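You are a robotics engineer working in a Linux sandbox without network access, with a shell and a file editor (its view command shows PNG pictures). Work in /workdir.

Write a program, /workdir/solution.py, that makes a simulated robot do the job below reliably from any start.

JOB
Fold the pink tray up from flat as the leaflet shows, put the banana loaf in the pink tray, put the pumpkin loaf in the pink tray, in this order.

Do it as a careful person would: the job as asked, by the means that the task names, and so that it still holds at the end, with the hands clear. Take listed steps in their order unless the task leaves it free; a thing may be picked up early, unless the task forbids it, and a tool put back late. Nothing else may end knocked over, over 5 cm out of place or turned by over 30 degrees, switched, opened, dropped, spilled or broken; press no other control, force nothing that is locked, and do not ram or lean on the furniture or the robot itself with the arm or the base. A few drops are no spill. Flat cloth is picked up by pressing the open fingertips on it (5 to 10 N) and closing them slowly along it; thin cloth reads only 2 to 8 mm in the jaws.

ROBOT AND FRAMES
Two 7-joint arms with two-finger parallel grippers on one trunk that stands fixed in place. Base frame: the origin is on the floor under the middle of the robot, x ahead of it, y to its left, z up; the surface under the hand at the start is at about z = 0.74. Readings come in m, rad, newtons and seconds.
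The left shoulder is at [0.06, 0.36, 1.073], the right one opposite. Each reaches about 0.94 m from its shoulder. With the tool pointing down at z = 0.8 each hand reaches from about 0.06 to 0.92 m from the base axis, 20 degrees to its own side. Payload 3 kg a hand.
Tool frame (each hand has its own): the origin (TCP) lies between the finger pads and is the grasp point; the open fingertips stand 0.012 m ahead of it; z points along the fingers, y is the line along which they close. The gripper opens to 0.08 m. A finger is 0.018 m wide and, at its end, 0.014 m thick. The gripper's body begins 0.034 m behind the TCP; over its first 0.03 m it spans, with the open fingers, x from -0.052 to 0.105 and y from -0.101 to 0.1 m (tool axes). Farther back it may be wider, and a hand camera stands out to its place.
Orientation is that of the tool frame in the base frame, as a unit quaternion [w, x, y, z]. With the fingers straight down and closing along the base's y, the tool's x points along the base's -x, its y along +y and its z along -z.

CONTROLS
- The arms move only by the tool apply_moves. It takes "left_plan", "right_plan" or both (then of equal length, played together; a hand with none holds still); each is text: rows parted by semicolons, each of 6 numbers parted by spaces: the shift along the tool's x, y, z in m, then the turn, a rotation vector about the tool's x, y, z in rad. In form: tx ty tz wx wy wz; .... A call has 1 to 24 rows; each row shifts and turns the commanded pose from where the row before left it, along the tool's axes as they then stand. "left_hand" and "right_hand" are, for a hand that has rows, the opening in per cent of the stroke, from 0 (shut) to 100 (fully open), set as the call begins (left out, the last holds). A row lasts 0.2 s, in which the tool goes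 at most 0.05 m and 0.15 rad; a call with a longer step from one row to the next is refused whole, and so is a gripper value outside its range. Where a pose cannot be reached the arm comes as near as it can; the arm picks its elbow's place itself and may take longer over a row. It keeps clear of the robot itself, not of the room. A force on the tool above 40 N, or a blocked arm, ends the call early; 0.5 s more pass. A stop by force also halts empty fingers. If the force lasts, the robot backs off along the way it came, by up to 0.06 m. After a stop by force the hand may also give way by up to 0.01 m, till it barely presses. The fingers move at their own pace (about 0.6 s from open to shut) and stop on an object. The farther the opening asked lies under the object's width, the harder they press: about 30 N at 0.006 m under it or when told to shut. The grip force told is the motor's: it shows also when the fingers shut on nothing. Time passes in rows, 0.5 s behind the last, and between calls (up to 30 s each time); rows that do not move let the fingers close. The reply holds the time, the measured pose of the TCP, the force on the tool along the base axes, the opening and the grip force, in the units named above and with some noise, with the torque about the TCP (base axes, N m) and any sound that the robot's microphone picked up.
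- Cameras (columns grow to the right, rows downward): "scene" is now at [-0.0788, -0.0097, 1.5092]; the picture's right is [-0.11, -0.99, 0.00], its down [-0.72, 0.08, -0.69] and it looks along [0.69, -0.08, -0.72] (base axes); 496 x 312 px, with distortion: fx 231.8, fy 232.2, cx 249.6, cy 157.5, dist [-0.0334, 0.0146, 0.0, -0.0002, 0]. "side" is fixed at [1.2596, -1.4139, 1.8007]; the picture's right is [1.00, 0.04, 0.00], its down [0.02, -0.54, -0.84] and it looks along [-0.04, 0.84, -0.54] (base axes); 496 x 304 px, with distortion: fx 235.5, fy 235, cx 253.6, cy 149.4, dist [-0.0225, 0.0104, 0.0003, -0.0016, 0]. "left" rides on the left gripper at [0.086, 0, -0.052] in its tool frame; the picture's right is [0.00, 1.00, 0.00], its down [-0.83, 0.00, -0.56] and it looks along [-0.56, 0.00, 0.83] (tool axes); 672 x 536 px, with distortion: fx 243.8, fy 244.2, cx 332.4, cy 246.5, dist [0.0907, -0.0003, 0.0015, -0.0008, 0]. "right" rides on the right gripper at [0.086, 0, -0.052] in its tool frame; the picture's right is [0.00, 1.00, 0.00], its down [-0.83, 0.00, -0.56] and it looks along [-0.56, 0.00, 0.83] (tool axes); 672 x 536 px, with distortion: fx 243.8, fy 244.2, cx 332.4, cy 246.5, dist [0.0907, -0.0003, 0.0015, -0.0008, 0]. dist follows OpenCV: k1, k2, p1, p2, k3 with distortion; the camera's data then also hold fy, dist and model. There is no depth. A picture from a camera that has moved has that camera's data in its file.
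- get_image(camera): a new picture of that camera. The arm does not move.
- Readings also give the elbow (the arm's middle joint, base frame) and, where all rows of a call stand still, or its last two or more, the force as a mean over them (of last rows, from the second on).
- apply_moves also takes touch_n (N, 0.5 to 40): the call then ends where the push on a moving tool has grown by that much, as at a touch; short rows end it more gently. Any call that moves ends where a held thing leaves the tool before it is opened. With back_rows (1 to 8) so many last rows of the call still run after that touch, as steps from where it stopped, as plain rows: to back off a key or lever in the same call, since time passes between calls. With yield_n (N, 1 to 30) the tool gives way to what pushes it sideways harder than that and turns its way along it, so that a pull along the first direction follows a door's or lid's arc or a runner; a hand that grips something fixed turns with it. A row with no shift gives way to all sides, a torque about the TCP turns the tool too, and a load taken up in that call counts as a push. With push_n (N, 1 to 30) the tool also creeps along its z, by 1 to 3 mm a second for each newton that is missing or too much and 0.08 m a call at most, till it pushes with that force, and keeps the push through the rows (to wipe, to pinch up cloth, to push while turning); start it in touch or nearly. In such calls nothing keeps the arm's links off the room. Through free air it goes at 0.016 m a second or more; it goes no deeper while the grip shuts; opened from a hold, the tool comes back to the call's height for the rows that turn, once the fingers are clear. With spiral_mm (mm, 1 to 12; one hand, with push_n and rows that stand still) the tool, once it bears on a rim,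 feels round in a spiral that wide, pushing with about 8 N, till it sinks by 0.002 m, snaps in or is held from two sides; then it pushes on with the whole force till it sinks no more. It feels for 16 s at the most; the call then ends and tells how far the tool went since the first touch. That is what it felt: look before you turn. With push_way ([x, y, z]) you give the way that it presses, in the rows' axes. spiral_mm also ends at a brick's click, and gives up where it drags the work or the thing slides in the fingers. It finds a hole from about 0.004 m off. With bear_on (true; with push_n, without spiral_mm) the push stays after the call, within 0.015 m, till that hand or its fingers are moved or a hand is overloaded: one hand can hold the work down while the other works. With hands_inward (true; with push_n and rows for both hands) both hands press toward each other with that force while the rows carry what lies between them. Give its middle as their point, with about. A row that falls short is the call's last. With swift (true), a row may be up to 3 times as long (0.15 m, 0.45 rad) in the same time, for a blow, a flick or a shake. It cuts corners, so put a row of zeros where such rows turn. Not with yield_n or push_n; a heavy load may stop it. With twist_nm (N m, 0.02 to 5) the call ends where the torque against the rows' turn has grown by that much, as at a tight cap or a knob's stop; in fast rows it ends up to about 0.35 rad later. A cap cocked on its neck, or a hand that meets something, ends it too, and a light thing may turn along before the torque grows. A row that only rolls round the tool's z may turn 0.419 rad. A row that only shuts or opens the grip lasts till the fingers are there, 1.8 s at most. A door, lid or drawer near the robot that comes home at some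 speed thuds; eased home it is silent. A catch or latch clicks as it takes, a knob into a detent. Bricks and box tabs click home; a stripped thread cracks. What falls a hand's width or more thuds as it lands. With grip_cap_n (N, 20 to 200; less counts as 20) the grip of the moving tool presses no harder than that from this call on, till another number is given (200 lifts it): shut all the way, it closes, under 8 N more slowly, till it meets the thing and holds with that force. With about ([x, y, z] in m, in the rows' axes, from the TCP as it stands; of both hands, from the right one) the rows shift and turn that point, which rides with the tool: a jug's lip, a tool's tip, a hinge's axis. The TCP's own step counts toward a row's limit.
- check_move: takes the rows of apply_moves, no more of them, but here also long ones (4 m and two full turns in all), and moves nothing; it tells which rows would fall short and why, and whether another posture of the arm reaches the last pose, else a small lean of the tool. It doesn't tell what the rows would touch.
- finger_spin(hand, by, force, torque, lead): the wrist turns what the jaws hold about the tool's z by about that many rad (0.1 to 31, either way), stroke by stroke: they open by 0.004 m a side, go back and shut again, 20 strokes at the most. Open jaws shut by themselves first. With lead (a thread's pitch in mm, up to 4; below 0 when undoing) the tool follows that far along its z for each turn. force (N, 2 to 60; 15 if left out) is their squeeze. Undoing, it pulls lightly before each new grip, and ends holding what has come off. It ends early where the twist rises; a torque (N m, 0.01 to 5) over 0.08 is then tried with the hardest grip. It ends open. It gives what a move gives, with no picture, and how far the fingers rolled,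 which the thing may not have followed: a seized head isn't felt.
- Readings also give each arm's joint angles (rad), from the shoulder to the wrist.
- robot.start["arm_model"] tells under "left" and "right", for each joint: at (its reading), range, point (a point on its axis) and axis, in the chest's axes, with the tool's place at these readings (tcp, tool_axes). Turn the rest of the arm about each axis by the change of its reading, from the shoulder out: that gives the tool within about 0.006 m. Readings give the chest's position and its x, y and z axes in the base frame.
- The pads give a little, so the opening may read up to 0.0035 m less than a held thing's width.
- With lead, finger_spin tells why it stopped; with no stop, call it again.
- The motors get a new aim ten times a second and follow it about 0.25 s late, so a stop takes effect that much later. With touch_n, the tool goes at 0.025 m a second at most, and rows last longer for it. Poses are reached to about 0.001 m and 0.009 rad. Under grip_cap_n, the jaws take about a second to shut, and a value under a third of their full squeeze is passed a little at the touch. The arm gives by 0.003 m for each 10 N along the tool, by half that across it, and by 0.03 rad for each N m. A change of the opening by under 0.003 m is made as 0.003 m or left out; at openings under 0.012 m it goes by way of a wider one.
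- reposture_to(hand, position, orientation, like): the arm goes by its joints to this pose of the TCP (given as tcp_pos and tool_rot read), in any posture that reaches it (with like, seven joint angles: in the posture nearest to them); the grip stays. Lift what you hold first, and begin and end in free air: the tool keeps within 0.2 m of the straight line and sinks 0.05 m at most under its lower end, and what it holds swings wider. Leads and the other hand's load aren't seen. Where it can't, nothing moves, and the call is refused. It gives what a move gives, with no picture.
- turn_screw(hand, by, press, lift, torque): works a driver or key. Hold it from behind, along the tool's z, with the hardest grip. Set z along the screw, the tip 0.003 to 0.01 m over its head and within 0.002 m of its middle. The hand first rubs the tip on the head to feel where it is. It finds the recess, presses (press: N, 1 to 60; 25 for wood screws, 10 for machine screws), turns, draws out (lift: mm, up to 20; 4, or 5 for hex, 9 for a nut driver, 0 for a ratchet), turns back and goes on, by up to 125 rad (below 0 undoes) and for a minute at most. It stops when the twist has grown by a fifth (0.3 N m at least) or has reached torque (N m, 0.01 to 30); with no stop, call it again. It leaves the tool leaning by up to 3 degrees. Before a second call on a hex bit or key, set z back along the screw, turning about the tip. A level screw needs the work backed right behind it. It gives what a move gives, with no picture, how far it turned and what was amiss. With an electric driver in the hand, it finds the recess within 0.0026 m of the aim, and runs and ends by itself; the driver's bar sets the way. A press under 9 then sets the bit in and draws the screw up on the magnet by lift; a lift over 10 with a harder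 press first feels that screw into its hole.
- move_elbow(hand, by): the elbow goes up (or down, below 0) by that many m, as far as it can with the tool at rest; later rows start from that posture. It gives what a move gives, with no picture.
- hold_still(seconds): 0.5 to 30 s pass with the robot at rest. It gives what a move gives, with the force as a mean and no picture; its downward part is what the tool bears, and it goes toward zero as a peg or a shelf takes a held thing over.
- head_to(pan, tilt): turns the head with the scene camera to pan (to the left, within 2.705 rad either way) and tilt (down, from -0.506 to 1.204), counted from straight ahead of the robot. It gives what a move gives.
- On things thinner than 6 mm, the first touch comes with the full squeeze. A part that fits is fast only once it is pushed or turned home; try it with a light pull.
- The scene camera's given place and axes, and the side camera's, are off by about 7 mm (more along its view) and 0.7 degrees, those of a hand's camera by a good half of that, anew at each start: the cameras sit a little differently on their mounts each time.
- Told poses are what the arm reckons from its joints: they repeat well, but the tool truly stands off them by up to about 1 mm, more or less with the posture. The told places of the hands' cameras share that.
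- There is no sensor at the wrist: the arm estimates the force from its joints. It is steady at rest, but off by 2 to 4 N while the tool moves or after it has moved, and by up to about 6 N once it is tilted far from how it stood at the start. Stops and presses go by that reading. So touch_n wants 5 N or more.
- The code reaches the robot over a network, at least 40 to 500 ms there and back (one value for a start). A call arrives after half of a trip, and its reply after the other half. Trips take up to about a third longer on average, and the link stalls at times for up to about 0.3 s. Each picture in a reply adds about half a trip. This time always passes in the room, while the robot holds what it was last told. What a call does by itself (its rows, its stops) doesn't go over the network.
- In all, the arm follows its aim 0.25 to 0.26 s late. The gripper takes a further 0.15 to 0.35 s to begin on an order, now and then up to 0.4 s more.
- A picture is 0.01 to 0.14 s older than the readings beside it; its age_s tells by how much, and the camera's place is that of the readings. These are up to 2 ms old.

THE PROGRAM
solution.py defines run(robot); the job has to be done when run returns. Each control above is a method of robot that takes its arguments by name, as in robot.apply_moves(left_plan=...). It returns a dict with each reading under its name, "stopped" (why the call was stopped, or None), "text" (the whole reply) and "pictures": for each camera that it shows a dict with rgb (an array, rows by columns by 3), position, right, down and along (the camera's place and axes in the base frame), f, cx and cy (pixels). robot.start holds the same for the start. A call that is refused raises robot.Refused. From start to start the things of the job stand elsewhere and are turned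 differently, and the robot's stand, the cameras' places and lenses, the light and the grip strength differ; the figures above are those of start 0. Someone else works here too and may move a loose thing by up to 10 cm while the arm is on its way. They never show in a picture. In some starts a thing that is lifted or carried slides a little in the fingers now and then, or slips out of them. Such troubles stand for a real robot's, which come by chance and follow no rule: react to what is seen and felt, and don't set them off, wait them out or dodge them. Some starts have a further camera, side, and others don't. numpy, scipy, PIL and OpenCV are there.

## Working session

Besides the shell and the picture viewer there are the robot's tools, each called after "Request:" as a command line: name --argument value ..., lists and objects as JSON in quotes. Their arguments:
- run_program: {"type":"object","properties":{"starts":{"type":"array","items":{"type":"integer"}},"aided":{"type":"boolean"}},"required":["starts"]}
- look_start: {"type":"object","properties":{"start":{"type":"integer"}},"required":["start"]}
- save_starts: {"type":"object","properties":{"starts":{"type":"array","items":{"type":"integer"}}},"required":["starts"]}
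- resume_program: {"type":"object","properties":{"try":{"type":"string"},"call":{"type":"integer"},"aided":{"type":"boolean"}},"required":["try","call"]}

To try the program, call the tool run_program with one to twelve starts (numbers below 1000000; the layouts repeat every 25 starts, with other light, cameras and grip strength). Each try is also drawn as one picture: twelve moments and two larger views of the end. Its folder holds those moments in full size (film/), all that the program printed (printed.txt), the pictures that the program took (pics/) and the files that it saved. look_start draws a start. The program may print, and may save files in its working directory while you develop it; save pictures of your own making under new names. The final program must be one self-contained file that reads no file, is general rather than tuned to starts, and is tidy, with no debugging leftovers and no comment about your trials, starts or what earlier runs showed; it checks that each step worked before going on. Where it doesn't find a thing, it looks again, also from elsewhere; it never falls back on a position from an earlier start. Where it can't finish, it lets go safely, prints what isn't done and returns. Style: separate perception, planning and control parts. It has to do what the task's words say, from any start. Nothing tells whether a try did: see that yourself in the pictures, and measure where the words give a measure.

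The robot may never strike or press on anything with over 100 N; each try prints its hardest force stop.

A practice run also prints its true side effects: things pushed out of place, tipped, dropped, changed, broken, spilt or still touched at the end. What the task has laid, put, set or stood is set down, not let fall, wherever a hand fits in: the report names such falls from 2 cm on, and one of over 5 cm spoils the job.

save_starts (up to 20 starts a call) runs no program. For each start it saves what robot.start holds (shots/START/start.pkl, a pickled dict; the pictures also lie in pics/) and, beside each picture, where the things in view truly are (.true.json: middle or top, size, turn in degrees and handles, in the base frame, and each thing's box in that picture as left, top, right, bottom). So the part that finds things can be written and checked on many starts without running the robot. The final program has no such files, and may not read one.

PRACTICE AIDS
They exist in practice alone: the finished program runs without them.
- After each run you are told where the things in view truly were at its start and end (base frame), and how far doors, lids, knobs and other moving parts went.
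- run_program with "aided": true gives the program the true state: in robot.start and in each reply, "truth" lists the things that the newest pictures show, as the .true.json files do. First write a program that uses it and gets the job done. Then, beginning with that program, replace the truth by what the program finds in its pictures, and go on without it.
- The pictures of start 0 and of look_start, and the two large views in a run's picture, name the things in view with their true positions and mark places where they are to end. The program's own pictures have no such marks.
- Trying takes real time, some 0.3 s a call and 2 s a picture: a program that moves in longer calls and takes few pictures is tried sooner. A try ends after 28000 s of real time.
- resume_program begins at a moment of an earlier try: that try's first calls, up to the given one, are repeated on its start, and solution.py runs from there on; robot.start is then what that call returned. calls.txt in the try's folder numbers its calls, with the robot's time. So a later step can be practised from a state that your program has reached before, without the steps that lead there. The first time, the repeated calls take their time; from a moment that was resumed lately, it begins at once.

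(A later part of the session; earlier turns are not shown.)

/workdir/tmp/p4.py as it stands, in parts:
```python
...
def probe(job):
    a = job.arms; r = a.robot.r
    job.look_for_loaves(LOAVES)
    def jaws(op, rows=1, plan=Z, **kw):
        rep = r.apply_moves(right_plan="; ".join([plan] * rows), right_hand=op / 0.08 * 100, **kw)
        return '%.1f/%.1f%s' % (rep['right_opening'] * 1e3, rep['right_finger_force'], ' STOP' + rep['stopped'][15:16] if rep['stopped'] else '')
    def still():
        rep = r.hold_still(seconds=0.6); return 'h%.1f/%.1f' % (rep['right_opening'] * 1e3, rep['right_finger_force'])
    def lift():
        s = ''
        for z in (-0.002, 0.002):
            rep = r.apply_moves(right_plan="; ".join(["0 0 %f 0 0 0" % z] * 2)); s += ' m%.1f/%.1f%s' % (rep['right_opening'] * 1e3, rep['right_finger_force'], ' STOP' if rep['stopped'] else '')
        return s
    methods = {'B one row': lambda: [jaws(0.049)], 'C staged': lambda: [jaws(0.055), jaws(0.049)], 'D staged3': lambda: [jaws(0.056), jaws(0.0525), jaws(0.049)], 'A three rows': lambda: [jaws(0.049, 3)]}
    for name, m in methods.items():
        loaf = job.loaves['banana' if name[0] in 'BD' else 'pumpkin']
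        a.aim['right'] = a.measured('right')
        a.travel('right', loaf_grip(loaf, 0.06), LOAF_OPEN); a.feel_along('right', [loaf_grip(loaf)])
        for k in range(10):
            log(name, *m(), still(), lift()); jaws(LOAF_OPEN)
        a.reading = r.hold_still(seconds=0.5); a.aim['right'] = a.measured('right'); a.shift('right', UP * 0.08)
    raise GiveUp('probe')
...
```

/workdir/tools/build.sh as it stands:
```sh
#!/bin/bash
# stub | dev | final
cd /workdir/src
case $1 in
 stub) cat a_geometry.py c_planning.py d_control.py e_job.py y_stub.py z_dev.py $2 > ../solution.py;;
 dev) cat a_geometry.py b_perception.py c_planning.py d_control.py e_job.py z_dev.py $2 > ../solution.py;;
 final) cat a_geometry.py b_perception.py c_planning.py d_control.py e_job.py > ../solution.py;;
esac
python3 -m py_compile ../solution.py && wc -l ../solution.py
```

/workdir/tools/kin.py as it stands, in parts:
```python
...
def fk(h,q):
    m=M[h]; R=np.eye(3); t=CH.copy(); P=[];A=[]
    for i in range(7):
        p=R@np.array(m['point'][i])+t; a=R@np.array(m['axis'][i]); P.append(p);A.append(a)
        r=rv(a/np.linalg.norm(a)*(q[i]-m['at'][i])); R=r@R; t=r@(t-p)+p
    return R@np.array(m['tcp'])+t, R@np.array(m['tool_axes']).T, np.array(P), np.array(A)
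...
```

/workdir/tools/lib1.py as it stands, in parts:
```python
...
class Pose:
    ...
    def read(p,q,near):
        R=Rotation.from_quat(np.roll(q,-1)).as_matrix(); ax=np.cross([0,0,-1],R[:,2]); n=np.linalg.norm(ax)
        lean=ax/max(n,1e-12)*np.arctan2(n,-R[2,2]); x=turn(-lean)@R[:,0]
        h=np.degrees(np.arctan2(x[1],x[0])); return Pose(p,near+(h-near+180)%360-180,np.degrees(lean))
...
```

Request:
run_program --starts '[2,6]'

```text
start 2: the program ran to its end; ended at 311 s after 263 calls; force stops 0; side effects: none; picture: runs/047_start2/film.png
truly, at the start (base frame, m): pink tray middle [0.734, 0.159, 0.741], turned 81.0 degrees; banana loaf middle [0.656, -0.284, 0.771], turned -34.0 degrees; pink tray inside top [0.73, 0.159, 0.743], turned 81.0 degrees; pumpkin loaf middle [0.707, -0.208, 0.771], turned -34.0 degrees; loaf board middle [0.682, -0.246, 0.744], turned -34.0 degrees; pink tray left inner wall middle [0.708, -0.009, 0.741], turned to 0.0 degrees (shut 90.0, open 0.0); pink tray back wall middle [0.63, 0.175, 0.741], turned to -0.0 degrees (shut 90.0, open 0.0); pink tray right back ear middle [0.649, 0.289, 0.741], turned to 0.0 degrees (shut 90.0, open 0.0); pink tray left wall top middle [0.712, 0.02, 0.741], turned to 0.0 degrees (shut 90.0, open 0.0); pink tray left back ear middle [0.613, 0.061, 0.741], turned to 0.0 degrees (shut 90.0, open 0.0); pink tray left outer wall middle [0.717, 0.05, 0.741], turned to 0.0 degrees (shut 90.0, open 0.0); pink tray right outer wall middle [0.751, 0.267, 0.741], turned to 0.0 degrees (shut 90.0, open 0.0); pink tray left front ear middle [0.819, 0.028, 0.741], turned to 0.0 degrees (shut 90.0, open 0.0); pink tray right wall top middle [0.756, 0.297, 0.741], turned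 to 0.0 degrees (shut 90.0, open 0.0); pink tray right inner wall middle [0.76, 0.326, 0.741], turned to 0.0 degrees (shut 90.0, open 0.0); pink tray front wall middle [0.838, 0.142, 0.741], turned to 0.0 degrees (shut 90.0, open 0.0)
truly, at the end (base frame, m): pink tray middle [0.734, 0.159, 0.741], turned 81.0 degrees; banana loaf middle [0.652, -0.287, 0.771], turned -34.0 degrees; pink tray inside top [0.73, 0.159, 0.743], turned 81.0 degrees; pumpkin loaf middle [0.702, -0.211, 0.771], turned -34.0 degrees; loaf board middle [0.682, -0.246, 0.744], turned -34.0 degrees; pink tray left inner wall middle [0.708, -0.009, 0.741], turned to 0.0 degrees (shut 90.0, open 0.0); pink tray left wall top middle [0.712, 0.02, 0.741], turned to 0.0 degrees (shut 90.0, open 0.0); pink tray left outer wall middle [0.717, 0.05, 0.741], turned to 0.0 degrees (shut 90.0, open 0.0); pink tray left front ear middle [0.819, 0.028, 0.741], turned to 0.0 degrees (shut 90.0, open 0.0); pink tray left back ear middle [0.613, 0.061, 0.741], turned to 0.0 degrees (shut 90.0, open 0.0); bake sale leaflet middle [0.973, 0.071, 0.873], turned -96.0 degrees; pink tray right back ear middle [0.649, 0.289, 0.741], turned to 0.0 degrees (shut 90.0, open 0.0); pink tray front wall middle [0.838, 0.142, 0.741], turned to 0.0 degrees (shut 90.0, open 0.0); pink tray back wall middle [0.63, 0.175, 0.741], turned to -0.0 degrees (shut 90.0, open 0.0); pink tray right inner wall middle [0.76, 0.326, 0.741], turned to 0.0 degrees (shut 90.0, open 0.0); screw band middle [0.99, -0.352, 0.551], turned -90.0 degrees
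truly, parts that move: pink tray left inner wall turns from 90 (shut) to 0 (open) degrees: 0 at the start, 0 to 0 on the way, 0 at the end; pink tray back wall turns from 90 (shut) to 0 (open) degrees: -0 at the start, -0 to -0 on the way, -0 at the end; pink tray right back ear turns from 90 (shut) to 0 (open) degrees: 0 at the start, 0 to 0 on the way, 0 at the end; pink tray left wall top turns from 90 (shut) to 0 (open) degrees: 0 at the start, 0 to 0 on the way, 0 at the end; pink tray left back ear turns from 90 (shut) to 0 (open) degrees: 0 at the start, 0 to 0 on the way, 0 at the end; pink tray left outer wall turns from 90 (shut) to 0 (open) degrees: 0 at the start, 0 to 0 on the way, 0 at the end; pink tray right outer wall turns from 90 (shut) to 0 (open) degrees: 0 at the start, 0 to 0 on the way, 0 at the end; pink tray left front ear turns from 90 (shut) to 0 (open) degrees: 0 at the start, 0 to 0 on the way, 0 at the end
#29 Stopping: probe.
#29 Not done: folding the tray, putting the banana loaf in the tray, putting the pumpkin loaf in the tray.
#29 END real 275

start 6: the program ran to its end; ended at 365 s after 263 calls; force stops 0; side effects: none; picture: runs/047_start6/film.png
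truly, at the start (base frame, m): pink tray middle [0.703, 0.038, 0.741], turned -99.0 degrees; banana loaf middle [0.645, -0.248, 0.771], turned -144.0 degrees; pink tray inside top [0.707, 0.037, 0.743], turned -99.0 degrees; pumpkin loaf middle [0.7, -0.322, 0.771], turned -144.0 degrees; pink tray left front ear middle [0.617, 0.168, 0.741], turned to 0.0 degrees (shut 90.0, open 0.0); pink tray front wall middle [0.599, 0.054, 0.741], turned to 0.0 degrees (shut 90.0, open 0.0); pink tray left outer wall middle [0.72, 0.147, 0.741], turned to 0.0 degrees (shut 90.0, open 0.0); pink tray left wall top middle [0.724, 0.176, 0.741], turned to 0.0 degrees (shut 90.0, open 0.0); pink tray left inner wall middle [0.728, 0.205, 0.741], turned to 0.0 degrees (shut 90.0, open 0.0); loaf board middle [0.673, -0.285, 0.744], turned -144.0 degrees; pink tray left back ear middle [0.824, 0.137, 0.741], turned to 0.0 degrees (shut 90.0, open 0.0); pink tray right front ear middle [0.583, -0.061, 0.741], turned to 0.0 degrees (shut 90.0, open 0.0); pink tray back wall middle [0.808, 0.022, 0.741], turned to 0.0 degrees (shut 90.0, open 0.0); pink tray right outer wall middle [0.687, -0.071, 0.741], turned to 0.0 degrees (shut 90.0, open 0.0); pink tray right wall top middle [0.683, -0.1, 0.741], turned to 0.0 degrees (shut 90.0, open 0.0); pink tray right inner wall middle [0.678, -0.129, 0.741], turned to 0.0 degrees (shut 90.0, open 0.0)
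truly, at the end (base frame, m): pink tray middle [0.703, 0.038, 0.741], turned -99.0 degrees; banana loaf middle [0.642, -0.25, 0.771], turned -143.0 degrees; pink tray inside top [0.707, 0.037, 0.743], turned -99.0 degrees; pumpkin loaf middle [0.698, -0.326, 0.771], turned -144.0 degrees; loaf board middle [0.673, -0.285, 0.744], turned -144.0 degrees; pink tray right inner wall middle [0.678, -0.129, 0.741], turned to 0.0 degrees (shut 90.0, open 0.0); pink tray right wall top middle [0.683, -0.1, 0.741], turned to 0.0 degrees (shut 90.0, open 0.0); pink tray right back ear middle [0.789, -0.092, 0.741], turned to 0.0 degrees (shut 90.0, open 0.0); pink tray right outer wall middle [0.687, -0.071, 0.741], turned to 0.0 degrees (shut 90.0, open 0.0); pink tray right front ear middle [0.583, -0.061, 0.741], turned to 0.0 degrees (shut 90.0, open 0.0); pink tray back wall middle [0.808, 0.022, 0.741], turned to 0.0 degrees (shut 90.0, open 0.0); pink tray front wall middle [0.599, 0.054, 0.741], turned to 0.0 degrees (shut 90.0, open 0.0); screw band middle [0.99, -0.402, 0.551], turned -90.0 degrees
truly, parts that move: pink tray left front ear turns from 90 (shut) to 0 (open) degrees: 0 at the start, 0 to 0 on the way, 0 at the end; pink tray front wall turns from 90 (shut) to 0 (open) degrees: 0 at the start, 0 to 0 on the way, 0 at the end; pink tray left outer wall turns from 90 (shut) to 0 (open) degrees: 0 at the start, 0 to 0 on the way, 0 at the end; pink tray left wall top turns from 90 (shut) to 0 (open) degrees: 0 at the start, 0 to 0 on the way, 0 at the end; pink tray left inner wall turns from 90 (shut) to 0 (open) degrees: 0 at the start, 0 to 0 on the way, 0 at the end; pink tray left back ear turns from 90 (shut) to 0 (open) degrees: 0 at the start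, 0 to 0 on the way, 0 at the end; pink tray right front ear turns from 90 (shut) to 0 (open) degrees: 0 at the start, 0 to 0 on the way, 0 at the end; pink tray back wall turns from 90 (shut) to 0 (open) degrees: 0 at the start, 0 to 0 on the way, 0 at the end
#29 Stopping: probe.
#29 Not done: folding the tray, putting the banana loaf in the tray, putting the pumpkin loaf in the tray.
#29 END real 321
```

```bash
cd /workdir; paste <(grep -E '^[A-D] ' runs/047_start2/log.txt | awk '{printf "%-85s\n",$0}') <(grep -E '^[A-D] ' runs/047_start6/log.txt | cut -d' ' -f3-)
```

```text
B one row 43.6/10.7 STOP1 h49.3/2.5  m49.3/2.2 m49.3/2.0                             	row 47.5/4.5 STOP1 h47.5/3.6  m47.2/3.8 m47.5/3.6
B one row 43.2/11.1 STOP1 h49.3/2.0  m49.3/2.3 m49.3/2.2                             	row 47.9/3.7 STOP1 h47.9/3.6  m47.9/3.1 m47.9/3.7
B one row 47.5/2.3 STOP1 h47.5/3.6  m47.5/3.1 m47.5/3.7                              	row 47.9/3.8 STOP1 h47.9/3.9  m47.9/3.7 m47.9/4.1
B one row 49.3/1.8 h49.3/2.5  m49.3/1.4 m49.3/2.2                                    	row 47.9/4.1 STOP1 h47.9/4.1  m47.9/3.6 m47.9/3.9
B one row 43.2/10.8 STOP1 h49.3/1.7  m49.3/2.5 m49.3/2.2                             	row 47.9/4.0 STOP1 h47.9/3.1  m47.9/3.7 m47.9/3.7
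B one row 43.2/10.8 STOP1 h48.6/1.9  m49.3/1.5 m49.7/2.4                             	row 44.2/10.2 STOP1 h48.2/4.9  m49.8/1.9 m50.2/2.6
B one row 49.3/2.3 h49.3/2.0  m49.3/2.0 m49.3/2.4                                    	row 47.9/3.6 STOP1 h47.5/3.6  m47.5/3.9 m47.5/3.1
B one row 43.2/9.9 STOP1 h49.0/2.8  m49.0/7.0 m49.7/2.5                              	row 49.8/2.1 h49.5/1.7  m49.5/1.4 m49.8/2.5
B one row 43.2/10.8 STOP1 h49.3/1.6  m49.3/1.9 m49.3/1.9                             	row 49.5/2.3 h49.5/2.0  m49.5/1.6 m49.5/1.8
B one row 43.2/11.4 STOP1 h49.0/2.0  m49.0/2.1 m49.0/2.1                             	row 44.2/10.2 STOP1 h49.2/10.0  m46.5/14.6 m50.8/5.4
C staged 54.7/0.0 49.7/2.3 h49.7/1.8  m49.7/2.0 m49.7/2.4                            	54.8/0.0 43.9/9.9 STOP1 h47.5/16.8  m49.8/1.8 m49.5/2.4
C staged 54.7/0.1 49.3/2.1 h49.3/2.2  m49.3/2.4 m49.3/2.5                            	54.8/0.0 47.9/4.0 STOP1 h47.9/4.0  m47.5/3.6 m47.5/4.1
C staged 55.4/0.1 48.2/2.8 STOP1 h48.2/2.9  m48.2/2.9 m48.2/3.0                      	54.8/0.0 49.8/2.4 h49.8/2.2  m49.8/2.3 m49.8/2.0
C staged 55.4/0.0 43.2/11.0 STOP1 h48.6/0.1  m49.3/1.6 m49.7/2.0                     	54.8/0.0 49.8/2.4 h49.8/2.1  m49.8/2.6 m49.8/2.2
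C staged 55.4/0.1 42.8/11.0 STOP1 h48.6/2.2  m48.6/1.9 m49.0/1.8                     	54.8/0.0 43.9/9.9 STOP1 h44.9/10.7  m48.8/3.1 m48.8/2.4
C staged 54.7/0.0 49.3/2.0 h49.3/1.6  m49.3/1.6 m49.3/1.7                            	54.8/0.1 43.9/10.5 STOP1 h49.2/3.0  m49.5/1.7 m50.2/2.7
C staged 55.4/0.0 42.8/10.4 STOP1 h49.7/1.6  m49.3/2.2 m49.7/2.1                     	54.8/0.0 43.9/10.2 STOP1 h45.2/11.6  m45.9/13.3 m44.6/10.7
C staged 55.4/0.0 48.2/2.4 STOP1 h48.2/1.9  m48.2/2.5 m48.2/2.1                      	55.1/0.0 47.5/4.2 STOP1 h47.5/3.6  m47.5/3.7 m47.5/3.7
C staged 55.4/0.1 42.8/9.8 STOP1 h49.3/1.9  m49.3/1.6 m49.3/1.9                      	55.4/0.1 47.5/3.9 STOP1 h47.5/3.8  m47.5/3.8 m47.5/3.6
C staged 55.4/0.1 42.8/10.9 STOP1 h49.0/3.2  m49.3/6.8 m49.7/2.7                     	55.4/0.0 47.5/3.9 STOP1 h47.5/3.4  m47.5/3.5 m47.5/4.0
D staged3 56.2/0.1 52.2/0.7 48.2/2.2 STOP1 h48.2/2.1  m48.2/3.0 m48.2/2.2            	56.4/0.0 51.2/1.5 44.9/11.9 STOP1 h49.5/2.0  m49.5/1.7 m49.5/1.9
D staged3 56.2/0.1 52.2/0.6 42.8/10.5 STOP1 h49.3/1.6  m49.3/1.7 m49.3/1.6           	55.4/0.1 51.2/1.7 49.2/2.6 h49.2/2.0  m49.2/2.1 STOP m49.5/3.2
D staged3 56.2/0.0 52.6/0.4 42.8/10.6 STOP1 h49.7/2.4  m50.0/1.6 m49.3/0.0           	56.4/0.0 52.5/1.1 43.9/10.1 STOP1 h49.2/1.9  m49.5/1.9 m49.8/2.6
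D staged3 56.5/0.0 52.6/0.6 47.5/2.4 STOP1 h47.5/2.9  m47.5/3.0 m47.5/3.5            	55.8/0.2 46.2/7.7 43.9/9.4 STOP1 h48.8/17.6  m47.9/17.2 m49.8/3.6
D staged3 55.4/0.0 52.6/0.6 47.5/3.2 STOP1 h47.5/2.9  m47.5/2.8 m47.5/2.9            	55.8/0.1 51.2/0.9 49.2/2.1 h49.2/2.8  m49.2/1.9 STOP m49.2/2.5
D staged3 55.8/0.0 52.9/0.1 47.9/2.6 STOP1 h47.9/2.8  m47.9/2.5 m47.9/3.1            	56.1/0.0 52.5/0.6 47.9/3.7 STOP1 h47.9/3.7  m47.9/3.0 m47.9/3.2
D staged3 55.8/0.0 52.2/0.5 48.2/2.2 STOP1 h48.2/2.3  m48.2/2.4 m48.2/2.5            	56.1/0.1 52.1/0.1 47.9/3.4 STOP1 h47.9/3.3  m47.9/3.8 m47.9/3.6
D staged3 56.5/0.1 52.6/0.1 42.8/10.5 STOP1 h48.6/2.8  m49.7/1.6 m50.0/1.5           	55.8/0.1 46.2/7.4 45.5/13.3 STOP1 h49.5/3.0  m50.2/5.8 m49.2/0.7 STOP
D staged3 56.2/0.1 52.2/0.1 47.9/2.2 STOP1 h47.9/2.4  m47.9/3.1 m47.9/2.4            	56.1/0.1 52.1/0.6 43.9/9.8 STOP1 h44.9/12.0  m49.8/1.9 m50.2/2.8
D staged3 56.2/0.1 52.2/0.7 42.8/10.8 STOP1 h49.3/1.9  m49.3/1.8 m49.3/1.7           	56.1/0.2 52.5/1.1 43.9/9.4 STOP1 h47.5/16.2  m48.8/2.8 m48.8/2.4
A three rows 48.2/2.1 STOP2 h47.9/2.3  m47.9/2.5 m47.9/2.5                           	rows 43.9/9.9 STOP3 h44.6/11.1  m43.9/9.7 m49.2/2.6
A three rows 48.6/1.7 STOP3 h49.0/1.3  m49.0/2.5 m49.0/2.6                           	rows 44.6/11.0 STOP2 h49.8/2.9  m49.8/1.5 m50.2/2.0
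A three rows 49.3/1.9 h49.3/1.3  m49.3/1.3 m49.3/1.7                                 	rows 43.9/9.8 STOP3 h46.2/13.3  m47.5/15.7 m50.2/3.2
A three rows 48.2/1.6 STOP3 h48.2/2.0  m48.2/2.1 m48.2/2.2                           	rows 47.9/4.2 STOP2 h47.9/3.9  m47.9/3.5 m47.9/3.6
A three rows 48.2/3.1 STOP3 h48.2/2.4  m48.2/2.5 m48.2/2.5                           	rows 47.5/4.1 STOP2 h47.2/4.4  m47.2/3.8 m44.2/9.4
A three rows 42.8/10.2 STOP3 h48.2/2.0  m48.6/1.5 m48.6/1.9                          	rows 49.5/2.1 h49.5/2.2  m49.5/2.2 m49.5/2.0
A three rows 49.3/1.6 STOP3 h49.3/1.9  m49.3/1.7 m49.3/1.4                           	rows 47.5/4.3 STOP3 h47.2/4.0  m47.2/3.6 m47.2/4.6
A three rows 48.2/2.8 STOP3 h48.2/2.2  m48.2/2.0 m48.2/2.4                           	rows 47.9/4.3 STOP3 h47.5/3.4  m47.5/3.8 m47.5/4.1
A three rows 48.2/2.4 STOP3 h48.2/2.8  m48.2/2.4 m48.2/2.8                           	rows 47.9/4.2 STOP3 h47.5/3.8  m47.5/3.8 m47.5/3.7
A three rows 42.8/10.2 STOP3 h48.6/1.9  m48.6/2.1 m48.6/1.7                          	rows 47.9/3.9 STOP3 h47.9/3.5  m47.9/3.9 m47.9/4.6
```

```bash
cd /workdir; python3 - <<'E'
s=open('tmp/p4.py').read()
i=s.index("    methods = "); j=s.index("\n",i)
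s=s[:i]+"""    methods = {'B moving': lambda: [jaws(0.049, 1, "0.0004 0 0 0 0 0")], 'C cap': lambda: [jaws(0.049, grip_cap_n=20)], 'D capmove': lambda: [jaws(0.049, 1, "-0.0004 0 0 0 0 0", grip_cap_n=20)], 'A 51': lambda: [jaws(0.051, grip_cap_n=200)]}"""+s[j:]
open('tmp/p5.py','w').write(s)
E
tools/build.sh dev /workdir/tmp/p5.py
```

```text
1634 ../solution.py
```

Request:
run_program --starts '[2,6]'

```text
start 2: the program ran to its end; ended at 278 s after 233 calls; force stops 0; side effects: none; picture: runs/048_start2/film.png
truly, at the start (base frame, m): pink tray middle [0.734, 0.159, 0.741], turned 81.0 degrees; banana loaf middle [0.656, -0.284, 0.771], turned -34.0 degrees; pink tray inside top [0.73, 0.159, 0.743], turned 81.0 degrees; pumpkin loaf middle [0.707, -0.208, 0.771], turned -34.0 degrees; loaf board middle [0.682, -0.246, 0.744], turned -34.0 degrees; pink tray left inner wall middle [0.708, -0.009, 0.741], turned to 0.0 degrees (shut 90.0, open 0.0); pink tray back wall middle [0.63, 0.175, 0.741], turned to -0.0 degrees (shut 90.0, open 0.0); pink tray right back ear middle [0.649, 0.289, 0.741], turned to 0.0 degrees (shut 90.0, open 0.0); pink tray left wall top middle [0.712, 0.02, 0.741], turned to 0.0 degrees (shut 90.0, open 0.0); pink tray left back ear middle [0.613, 0.061, 0.741], turned to 0.0 degrees (shut 90.0, open 0.0); pink tray left outer wall middle [0.717, 0.05, 0.741], turned to 0.0 degrees (shut 90.0, open 0.0); pink tray right outer wall middle [0.751, 0.267, 0.741], turned to 0.0 degrees (shut 90.0, open 0.0); pink tray left front ear middle [0.819, 0.028, 0.741], turned to 0.0 degrees (shut 90.0, open 0.0); pink tray right wall top middle [0.756, 0.297, 0.741], turned to 0.0 degrees (shut 90.0, open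 0.0); pink tray right inner wall middle [0.76, 0.326, 0.741], turned to 0.0 degrees (shut 90.0, open 0.0); pink tray front wall middle [0.838, 0.142, 0.741], turned to 0.0 degrees (shut 90.0, open 0.0)
truly, at the end (base frame, m): pink tray middle [0.734, 0.159, 0.741], turned 81.0 degrees; banana loaf middle [0.652, -0.284, 0.771], turned -34.0 degrees; pink tray inside top [0.73, 0.159, 0.743], turned 81.0 degrees; pumpkin loaf middle [0.704, -0.211, 0.771], turned -33.0 degrees; loaf board middle [0.682, -0.246, 0.744], turned -34.0 degrees; pink tray left inner wall middle [0.708, -0.009, 0.741], turned to 0.0 degrees (shut 90.0, open 0.0); pink tray left wall top middle [0.712, 0.02, 0.741], turned to 0.0 degrees (shut 90.0, open 0.0); pink tray left outer wall middle [0.717, 0.05, 0.741], turned to 0.0 degrees (shut 90.0, open 0.0); pink tray left front ear middle [0.819, 0.028, 0.741], turned to 0.0 degrees (shut 90.0, open 0.0); pink tray left back ear middle [0.613, 0.061, 0.741], turned to 0.0 degrees (shut 90.0, open 0.0); bake sale leaflet middle [0.973, 0.071, 0.873], turned -96.0 degrees; pink tray right back ear middle [0.649, 0.289, 0.741], turned to 0.0 degrees (shut 90.0, open 0.0); pink tray front wall middle [0.838, 0.142, 0.741], turned to 0.0 degrees (shut 90.0, open 0.0); pink tray back wall middle [0.63, 0.175, 0.741], turned to -0.0 degrees (shut 90.0, open 0.0); pink tray right inner wall middle [0.76, 0.326, 0.741], turned to 0.0 degrees (shut 90.0, open 0.0); screw band middle [0.99, -0.352, 0.551], turned -90.0 degrees
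truly, parts that move: pink tray left inner wall turns from 90 (shut) to 0 (open) degrees: 0 at the start, 0 to 0 on the way, 0 at the end; pink tray back wall turns from 90 (shut) to 0 (open) degrees: -0 at the start, -0 to -0 on the way, -0 at the end; pink tray right back ear turns from 90 (shut) to 0 (open) degrees: 0 at the start, 0 to 0 on the way, 0 at the end; pink tray left wall top turns from 90 (shut) to 0 (open) degrees: 0 at the start, 0 to 0 on the way, 0 at the end; pink tray left back ear turns from 90 (shut) to 0 (open) degrees: 0 at the start, 0 to 0 on the way, 0 at the end; pink tray left outer wall turns from 90 (shut) to 0 (open) degrees: 0 at the start, 0 to 0 on the way, 0 at the end; pink tray right outer wall turns from 90 (shut) to 0 (open) degrees: 0 at the start, 0 to 0 on the way, 0 at the end; pink tray left front ear turns from 90 (shut) to 0 (open) degrees: 0 at the start, 0 to 0 on the way, 0 at the end
#29 Stopping: probe.
#29 Not done: folding the tray, putting the banana loaf in the tray, putting the pumpkin loaf in the tray.
#29 END real 243

start 6: the program ran to its end; ended at 316 s after 233 calls; force stops 0; side effects: none; picture: runs/048_start6/film.png
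truly, at the start (base frame, m): pink tray middle [0.703, 0.038, 0.741], turned -99.0 degrees; banana loaf middle [0.645, -0.248, 0.771], turned -144.0 degrees; pink tray inside top [0.707, 0.037, 0.743], turned -99.0 degrees; pumpkin loaf middle [0.7, -0.322, 0.771], turned -144.0 degrees; pink tray left front ear middle [0.617, 0.168, 0.741], turned to 0.0 degrees (shut 90.0, open 0.0); pink tray front wall middle [0.599, 0.054, 0.741], turned to 0.0 degrees (shut 90.0, open 0.0); pink tray left outer wall middle [0.72, 0.147, 0.741], turned to 0.0 degrees (shut 90.0, open 0.0); pink tray left wall top middle [0.724, 0.176, 0.741], turned to 0.0 degrees (shut 90.0, open 0.0); pink tray left inner wall middle [0.728, 0.205, 0.741], turned to 0.0 degrees (shut 90.0, open 0.0); loaf board middle [0.673, -0.285, 0.744], turned -144.0 degrees; pink tray left back ear middle [0.824, 0.137, 0.741], turned to 0.0 degrees (shut 90.0, open 0.0); pink tray right front ear middle [0.583, -0.061, 0.741], turned to 0.0 degrees (shut 90.0, open 0.0); pink tray back wall middle [0.808, 0.022, 0.741], turned to 0.0 degrees (shut 90.0, open 0.0); pink tray right outer wall middle [0.687, -0.071, 0.741], turned to 0.0 degrees (shut 90.0, open 0.0); pink tray right wall top middle [0.683, -0.1, 0.741], turned to 0.0 degrees (shut 90.0, open 0.0); pink tray right inner wall middle [0.678, -0.129, 0.741], turned to 0.0 degrees (shut 90.0, open 0.0)
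truly, at the end (base frame, m): pink tray middle [0.703, 0.038, 0.741], turned -99.0 degrees; banana loaf middle [0.645, -0.248, 0.771], turned -143.0 degrees; pink tray inside top [0.707, 0.037, 0.743], turned -99.0 degrees; pumpkin loaf middle [0.698, -0.327, 0.771], turned -144.0 degrees; loaf board middle [0.673, -0.285, 0.744], turned -144.0 degrees; pink tray right inner wall middle [0.678, -0.129, 0.741], turned to 0.0 degrees (shut 90.0, open 0.0); pink tray right wall top middle [0.683, -0.1, 0.741], turned to 0.0 degrees (shut 90.0, open 0.0); pink tray right back ear middle [0.789, -0.092, 0.741], turned to 0.0 degrees (shut 90.0, open 0.0); pink tray right outer wall middle [0.687, -0.071, 0.741], turned to 0.0 degrees (shut 90.0, open 0.0); pink tray right front ear middle [0.583, -0.061, 0.741], turned to 0.0 degrees (shut 90.0, open 0.0); pink tray back wall middle [0.808, 0.022, 0.741], turned to 0.0 degrees (shut 90.0, open 0.0); pink tray front wall middle [0.599, 0.054, 0.741], turned to 0.0 degrees (shut 90.0, open 0.0); screw band middle [0.99, -0.402, 0.551], turned -90.0 degrees
truly, parts that move: pink tray left front ear turns from 90 (shut) to 0 (open) degrees: 0 at the start, 0 to 0 on the way, 0 at the end; pink tray front wall turns from 90 (shut) to 0 (open) degrees: 0 at the start, 0 to 0 on the way, 0 at the end; pink tray left outer wall turns from 90 (shut) to 0 (open) degrees: 0 at the start, 0 to 0 on the way, 0 at the end; pink tray left wall top turns from 90 (shut) to 0 (open) degrees: 0 at the start, 0 to 0 on the way, 0 at the end; pink tray left inner wall turns from 90 (shut) to 0 (open) degrees: 0 at the start, 0 to 0 on the way, 0 at the end; pink tray left back ear turns from 90 (shut) to 0 (open) degrees: 0 at the start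, 0 to 0 on the way, 0 at the end; pink tray right front ear turns from 90 (shut) to 0 (open) degrees: 0 at the start, 0 to 0 on the way, 0 at the end; pink tray back wall turns from 90 (shut) to 0 (open) degrees: 0 at the start, 0 to 0 on the way, 0 at the end
#29 Stopping: probe.
#29 Not done: folding the tray, putting the banana loaf in the tray, putting the pumpkin loaf in the tray.
#29 END real 275
```

```bash
cd /workdir; paste <(grep -E '^[A-D] ' runs/048_start2/log.txt | awk '{printf "%-70s\n",$0}') <(grep -E '^[A-D] ' runs/048_start6/log.txt | cut -d' ' -f3-)
```

```text
B moving 43.2/11.1 STOP1 h49.3/1.5  m49.3/1.0 m49.3/2.7               	47.5/4.2 STOP1 h47.2/3.9  m47.2/4.9 m47.2/4.3
B moving 47.9/2.7 STOP1 h47.9/3.0  m47.9/2.8 m47.9/3.1                	44.2/10.9 STOP1 h44.6/10.7  m49.8/1.9 m49.8/1.7
B moving 48.6/3.1 h48.2/2.7  m48.2/2.5 STOP m48.6/3.5                 	47.9/4.2 STOP1 h47.9/3.9  m47.9/3.1 m47.9/3.6
B moving 47.9/3.6 STOP1 h47.9/3.2  m47.9/2.9 m47.9/3.1                	48.2/3.5 STOP1 h48.2/3.1  m47.9/3.5 m48.2/3.3
B moving 47.5/3.7 STOP1 h47.5/3.3  m47.5/3.4 m47.5/3.6                	47.5/4.4 STOP1 h47.2/4.3  m47.2/3.8 m47.2/3.9
B moving 48.2/2.8 STOP1 h48.2/3.3  m48.2/2.6 m47.9/2.6                	47.5/4.6 STOP1 h47.2/3.9  m47.2/4.0 m47.2/4.4
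B moving 43.2/11.4 STOP1 h49.3/1.6  m49.3/1.8 m49.3/1.7               	47.5/4.6 STOP1 h47.2/4.0  m49.8/4.7 m49.8/1.3
B moving 43.2/10.5 STOP1 h49.3/2.2  m49.3/1.8 m49.7/2.0               	48.2/4.0 STOP1 h48.2/3.2  m48.2/2.9 m48.2/3.7
B moving 43.2/11.1 STOP1 h49.3/2.1  m49.3/2.1 m49.3/2.3               	44.2/10.2 STOP1 h49.8/2.0  m49.8/1.9 m49.8/1.8
B moving 43.6/12.3 STOP1 h49.3/2.1  m49.3/1.7 m49.3/2.0               	47.9/3.1 STOP1 h47.9/3.6  m47.9/3.4 m47.9/3.7
C cap 47.5/4.1 STOP1 h47.5/3.9  m47.5/4.0 m47.5/3.5                   	44.2/10.5 STOP1 h49.8/1.7  m49.8/2.3 m49.8/2.4
C cap 49.7/1.8 h49.7/2.2  m49.7/2.3 m49.7/2.3                         	47.5/4.2 STOP1 h47.2/4.8  m51.2/2.1 m49.5/0.2 STOP
C cap 47.5/3.3 STOP1 h47.5/3.9  m47.5/4.2 m47.5/4.4                   	47.5/4.3 STOP1 h47.5/4.3  m47.2/4.4 m47.2/4.2
C cap 48.2/2.9 STOP1 h48.2/3.7  m48.2/3.0 m48.2/3.2                   	44.2/9.6 STOP1 h49.8/3.7  m49.5/0.1 STOP m49.5/2.0
C cap 48.2/2.7 STOP1 h48.2/3.1  m48.2/3.0 m48.2/2.9                   	47.5/4.2 STOP1 h47.5/4.2  m47.2/4.3 m47.2/4.2
C cap 49.7/2.4 h49.3/2.3  m49.3/2.4 m49.3/2.3                         	44.2/10.2 STOP1 h46.9/15.2  m47.2/15.9 m50.2/3.1
C cap 49.7/2.1 h49.7/1.8  m49.7/2.2 m49.7/2.5                         	44.2/10.3 STOP1 h49.2/2.5  m49.2/2.9 m49.2/2.3
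C cap 43.2/11.0 STOP1 h48.6/2.4  m49.7/1.2 m48.6/0.1 STOP             	47.5/4.6 STOP1 h47.5/4.2  m47.5/3.5 m47.5/4.2
C cap 48.2/2.5 STOP1 h48.2/2.7  m48.2/2.5 m48.2/2.6                   	47.9/3.7 STOP1 h47.5/4.2  m47.5/4.2 m47.5/4.2
C cap 42.8/10.9 STOP1 h49.0/0.8  m49.3/1.1 m49.3/1.8                  	49.8/2.3 h49.8/1.4  m49.8/1.9 m49.8/2.5
D capmove 43.2/11.0 STOP1 h49.3/1.2  m49.3/2.0 m49.3/1.7              	49.8/2.3 h49.5/1.9  m49.5/2.0 m49.8/2.5
D capmove 43.2/10.3 STOP1 h49.3/1.6  m49.3/1.4 m49.3/2.0              	49.8/1.8 h49.5/1.8  m49.5/2.0 m49.8/2.6
D capmove 43.2/11.0 STOP1 h49.3/1.9  m49.3/1.5 m49.3/1.2              	49.8/2.5 h49.5/2.0  m49.5/2.2 m49.8/2.0
D capmove 43.2/11.4 STOP1 h49.3/2.1  m49.3/1.6 m49.3/1.5              	49.8/2.5 h49.5/1.7  m49.5/1.8 m49.5/2.0
D capmove 43.2/10.3 STOP1 h49.3/2.1  m49.3/1.5 m49.3/2.0              	47.9/3.7 STOP1 h47.9/4.2  m47.9/3.5 m47.9/3.4
D capmove 43.2/10.8 STOP1 h49.3/2.1  m49.3/1.8 m49.3/1.4              	47.9/3.4 STOP1 h47.9/3.1  m47.9/3.4 m47.9/3.5
D capmove 49.0/1.0 STOP1 h49.3/1.7  m49.3/2.0 m49.3/2.5               	47.5/4.4 STOP1 h47.5/4.0  m47.5/3.8 m47.5/4.2
D capmove 43.2/10.9 STOP1 h49.3/1.8  m49.3/1.9 m49.3/1.3              	44.2/9.6 STOP1 h48.8/5.8  m44.6/11.3 m50.2/2.7
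D capmove 43.2/10.3 STOP1 h49.3/2.0  m49.3/2.0 m49.3/2.4              	47.9/3.6 STOP1 h47.5/4.0  m47.5/3.7 m47.5/3.4
D capmove 43.6/10.9 STOP1 h48.6/2.2  m49.0/2.0 m49.0/2.6              	49.5/2.3 h49.5/1.8  m49.5/2.7 m49.5/2.8
A 51 51.1/0.9 h51.1/0.4  m51.1/1.2 m51.5/2.3                          	51.2/1.5 h51.2/0.8  m51.2/1.5 m51.2/2.0
A 51 51.1/0.9 h50.8/0.8  m51.1/1.0 m51.5/2.2                          	50.2/2.0 STOP1 h50.2/1.9  m50.2/1.9 m50.2/1.5
A 51 50.8/0.9 STOP1 h50.8/0.7  m51.1/0.5 m51.1/2.0                    	50.5/3.0 h50.2/2.0  m50.2/2.1 STOP m51.2/3.6
A 51 50.0/1.3 h49.7/1.1  m49.7/0.8 m50.0/1.3                          	50.8/2.6 h50.5/1.7  m50.5/1.7 STOP m50.8/2.5
A 51 51.1/0.3 h51.1/0.7  m51.1/1.1 m51.8/3.1                          	51.2/1.3 h51.2/1.4  m51.2/1.4 m51.5/1.6
A 51 51.1/0.5 h51.1/1.2  m51.1/1.6 m51.8/2.8                          	51.5/1.7 h51.2/1.1  m51.2/1.4 STOP m51.2/1.5
A 51 50.8/1.1 STOP1 h50.8/0.9  m51.1/1.0 m51.5/2.7                    	49.8/17.7 h51.5/1.3  m51.5/1.7 m51.5/0.4
A 51 49.7/1.9 h49.7/1.4  m49.7/0.9 m49.7/2.8                          	49.8/3.1 STOP1 h49.8/2.1  m49.5/1.8 m49.8/2.0
A 51 51.1/1.1 h51.1/0.5  m51.1/1.4 m51.8/2.8                          	51.5/2.0 h51.2/1.6  m51.2/1.1 m51.5/1.6
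A 51 51.1/0.8 h51.1/0.7  m51.1/1.4 m51.8/2.1                          	49.8/2.5 STOP1 h49.8/2.2  m49.8/2.4 m49.8/2.2
```

```bash
cd /workdir; for d in runs/04[16]_*; do awk -v d=$d '/held #/ {n=substr($2,2)+0; if(n-p>12) printf "\n%s ", substr(d,6); p=n; if ($6<0.053) printf "%.1f/%.0f%s ", $6*1000,$8, ($0 ~ /held thing/ ? "!":"")}' $d/log.txt; done
```

```text
041_start0 49.6/2 49.6/3 49.5/2 49.5/2 49.5/2 49.5/3 49.5/2 49.5/2 49.5/2 49.5/2 49.5/2 
041_start0 48.1/4! 48.1/4 48.1/4 48.1/4 48.1/4 48.1/4 48.1/4 48.1/4 48.1/4 48.1/4 48.1/4 
041_start11 48.5/2! 48.5/3 48.5/3 48.5/3 48.5/3 48.5/2 48.5/3 48.5/3 48.5/4 48.5/3 48.5/3 
041_start11 49.5/2 49.5/2 49.5/2 49.5/2 49.5/2 49.5/2 49.5/2 49.5/2 49.5/2 49.5/3 49.5/2 
041_start30 49.3/3 49.3/3 49.3/3 49.3/2 49.3/3 49.3/2 49.3/3 49.3/3 49.3/3 49.3/3 49.8/3 
041_start4 49.5/3 49.5/2 49.5/2 49.5/2 49.5/3 49.5/2 49.5/3 49.5/2 49.5/3 49.5/2 49.5/2 
041_start4 49.5/2 49.5/3 49.5/3 49.5/2 49.5/2 49.5/3 49.5/2 49.5/3 49.5/2 49.5/3 49.5/3 
041_start7 48.7/3! 48.7/3 48.7/3 48.7/3 48.7/2 48.7/3 48.7/2 48.7/2 48.7/2 48.7/3 48.7/3 
041_start7 48.7/3! 49.0/3 48.7/3 48.7/3 48.7/3 48.7/3 48.7/2 48.7/3 48.7/3 48.7/3 49.0/3 
041_start9 49.6/2 49.6/2 49.6/2 49.6/2 49.6/3 49.6/1 49.6/2 49.6/2 49.6/2 49.6/2 49.6/2 
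041_start9 49.6/2 49.6/3 49.6/2 49.6/2 49.6/2 49.6/2 49.6/2 49.6/3 49.6/2 49.6/2 49.6/3 
046_start12 49.8/3 49.8/2 49.7/2 49.7/2 49.7/3 49.7/2 49.7/3 49.7/2 49.7/3 49.7/2 49.8/2 
046_start12 49.7/2 49.7/3 49.7/3 49.7/3 49.7/2 49.7/2 49.7/3 49.7/3 49.7/2 49.7/2 49.7/3 
046_start2 47.5/4! 47.5/4 47.5/4 47.5/4 47.5/3 47.5/4 47.5/4 47.5/4 47.5/4 47.5/4 
046_start2 43.6/11! 49.7/2 49.3/1 49.3/2 49.3/2 49.3/1 49.3/2 49.3/2 49.3/2 49.7/2 
046_start26 49.6/3 49.6/2 49.6/2 49.6/2 49.6/3 49.6/3 49.6/2 49.6/3 49.6/3 49.6/3 
046_start26 49.3/2! 49.3/3 49.3/3 49.3/2 49.3/2 49.3/2 49.3/3 49.3/2 49.3/3 49.6/3 
046_start30 49.3/2! 49.6/3 49.6/2 49.6/3 49.6/3 49.6/3 49.6/2 49.6/2 49.6/2 49.6/2 
046_start30 49.8/2 49.8/2 49.8/2 49.8/2 49.8/2 49.8/2 49.8/2 49.8/2 49.8/2 49.8/2 
046_start33 49.7/2 49.7/2 49.7/2 49.7/2 49.7/2 49.7/1 49.7/2 49.7/1 49.7/2 49.7/2 
046_start33 48.7/2! 48.7/2 48.7/2 48.7/2 48.7/2 48.7/2 48.7/2 48.7/2 48.7/2 48.7/2 
046_start6 44.2/10! 48.8/20 49.2/0 49.2/0 49.5/0 49.2/0 49.2/0 49.2/0 49.2/0 
046_start6 47.5/4! 47.2/4 47.2/4 47.2/4 47.2/4 47.2/4 47.2/4 47.2/4 47.2/4 47.2/4 
046_start6 47.5/4! 47.5/4 47.5/4 47.5/4 47.5/4 47.5/4 47.5/4 47.5/4 47.5/4 47.5/4 
```

```bash
cd /workdir; python3 - <<'E'
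s=open('tmp/p4.py').read()
i=s.index("    methods = "); j=s.index("\n",i)
s=s[:i]+"""    methods = {'B 48': lambda: [jaws(0.048, 3)], 'A 47': lambda: [jaws(0.047, 3)]}"""+s[j:]
s=s.replace('range(10)','range(7)')
open('tmp/p6.py','w').write(s)
E
tools/build.sh dev /workdir/tmp/p6.py
```

```text
1634 ../solution.py
```

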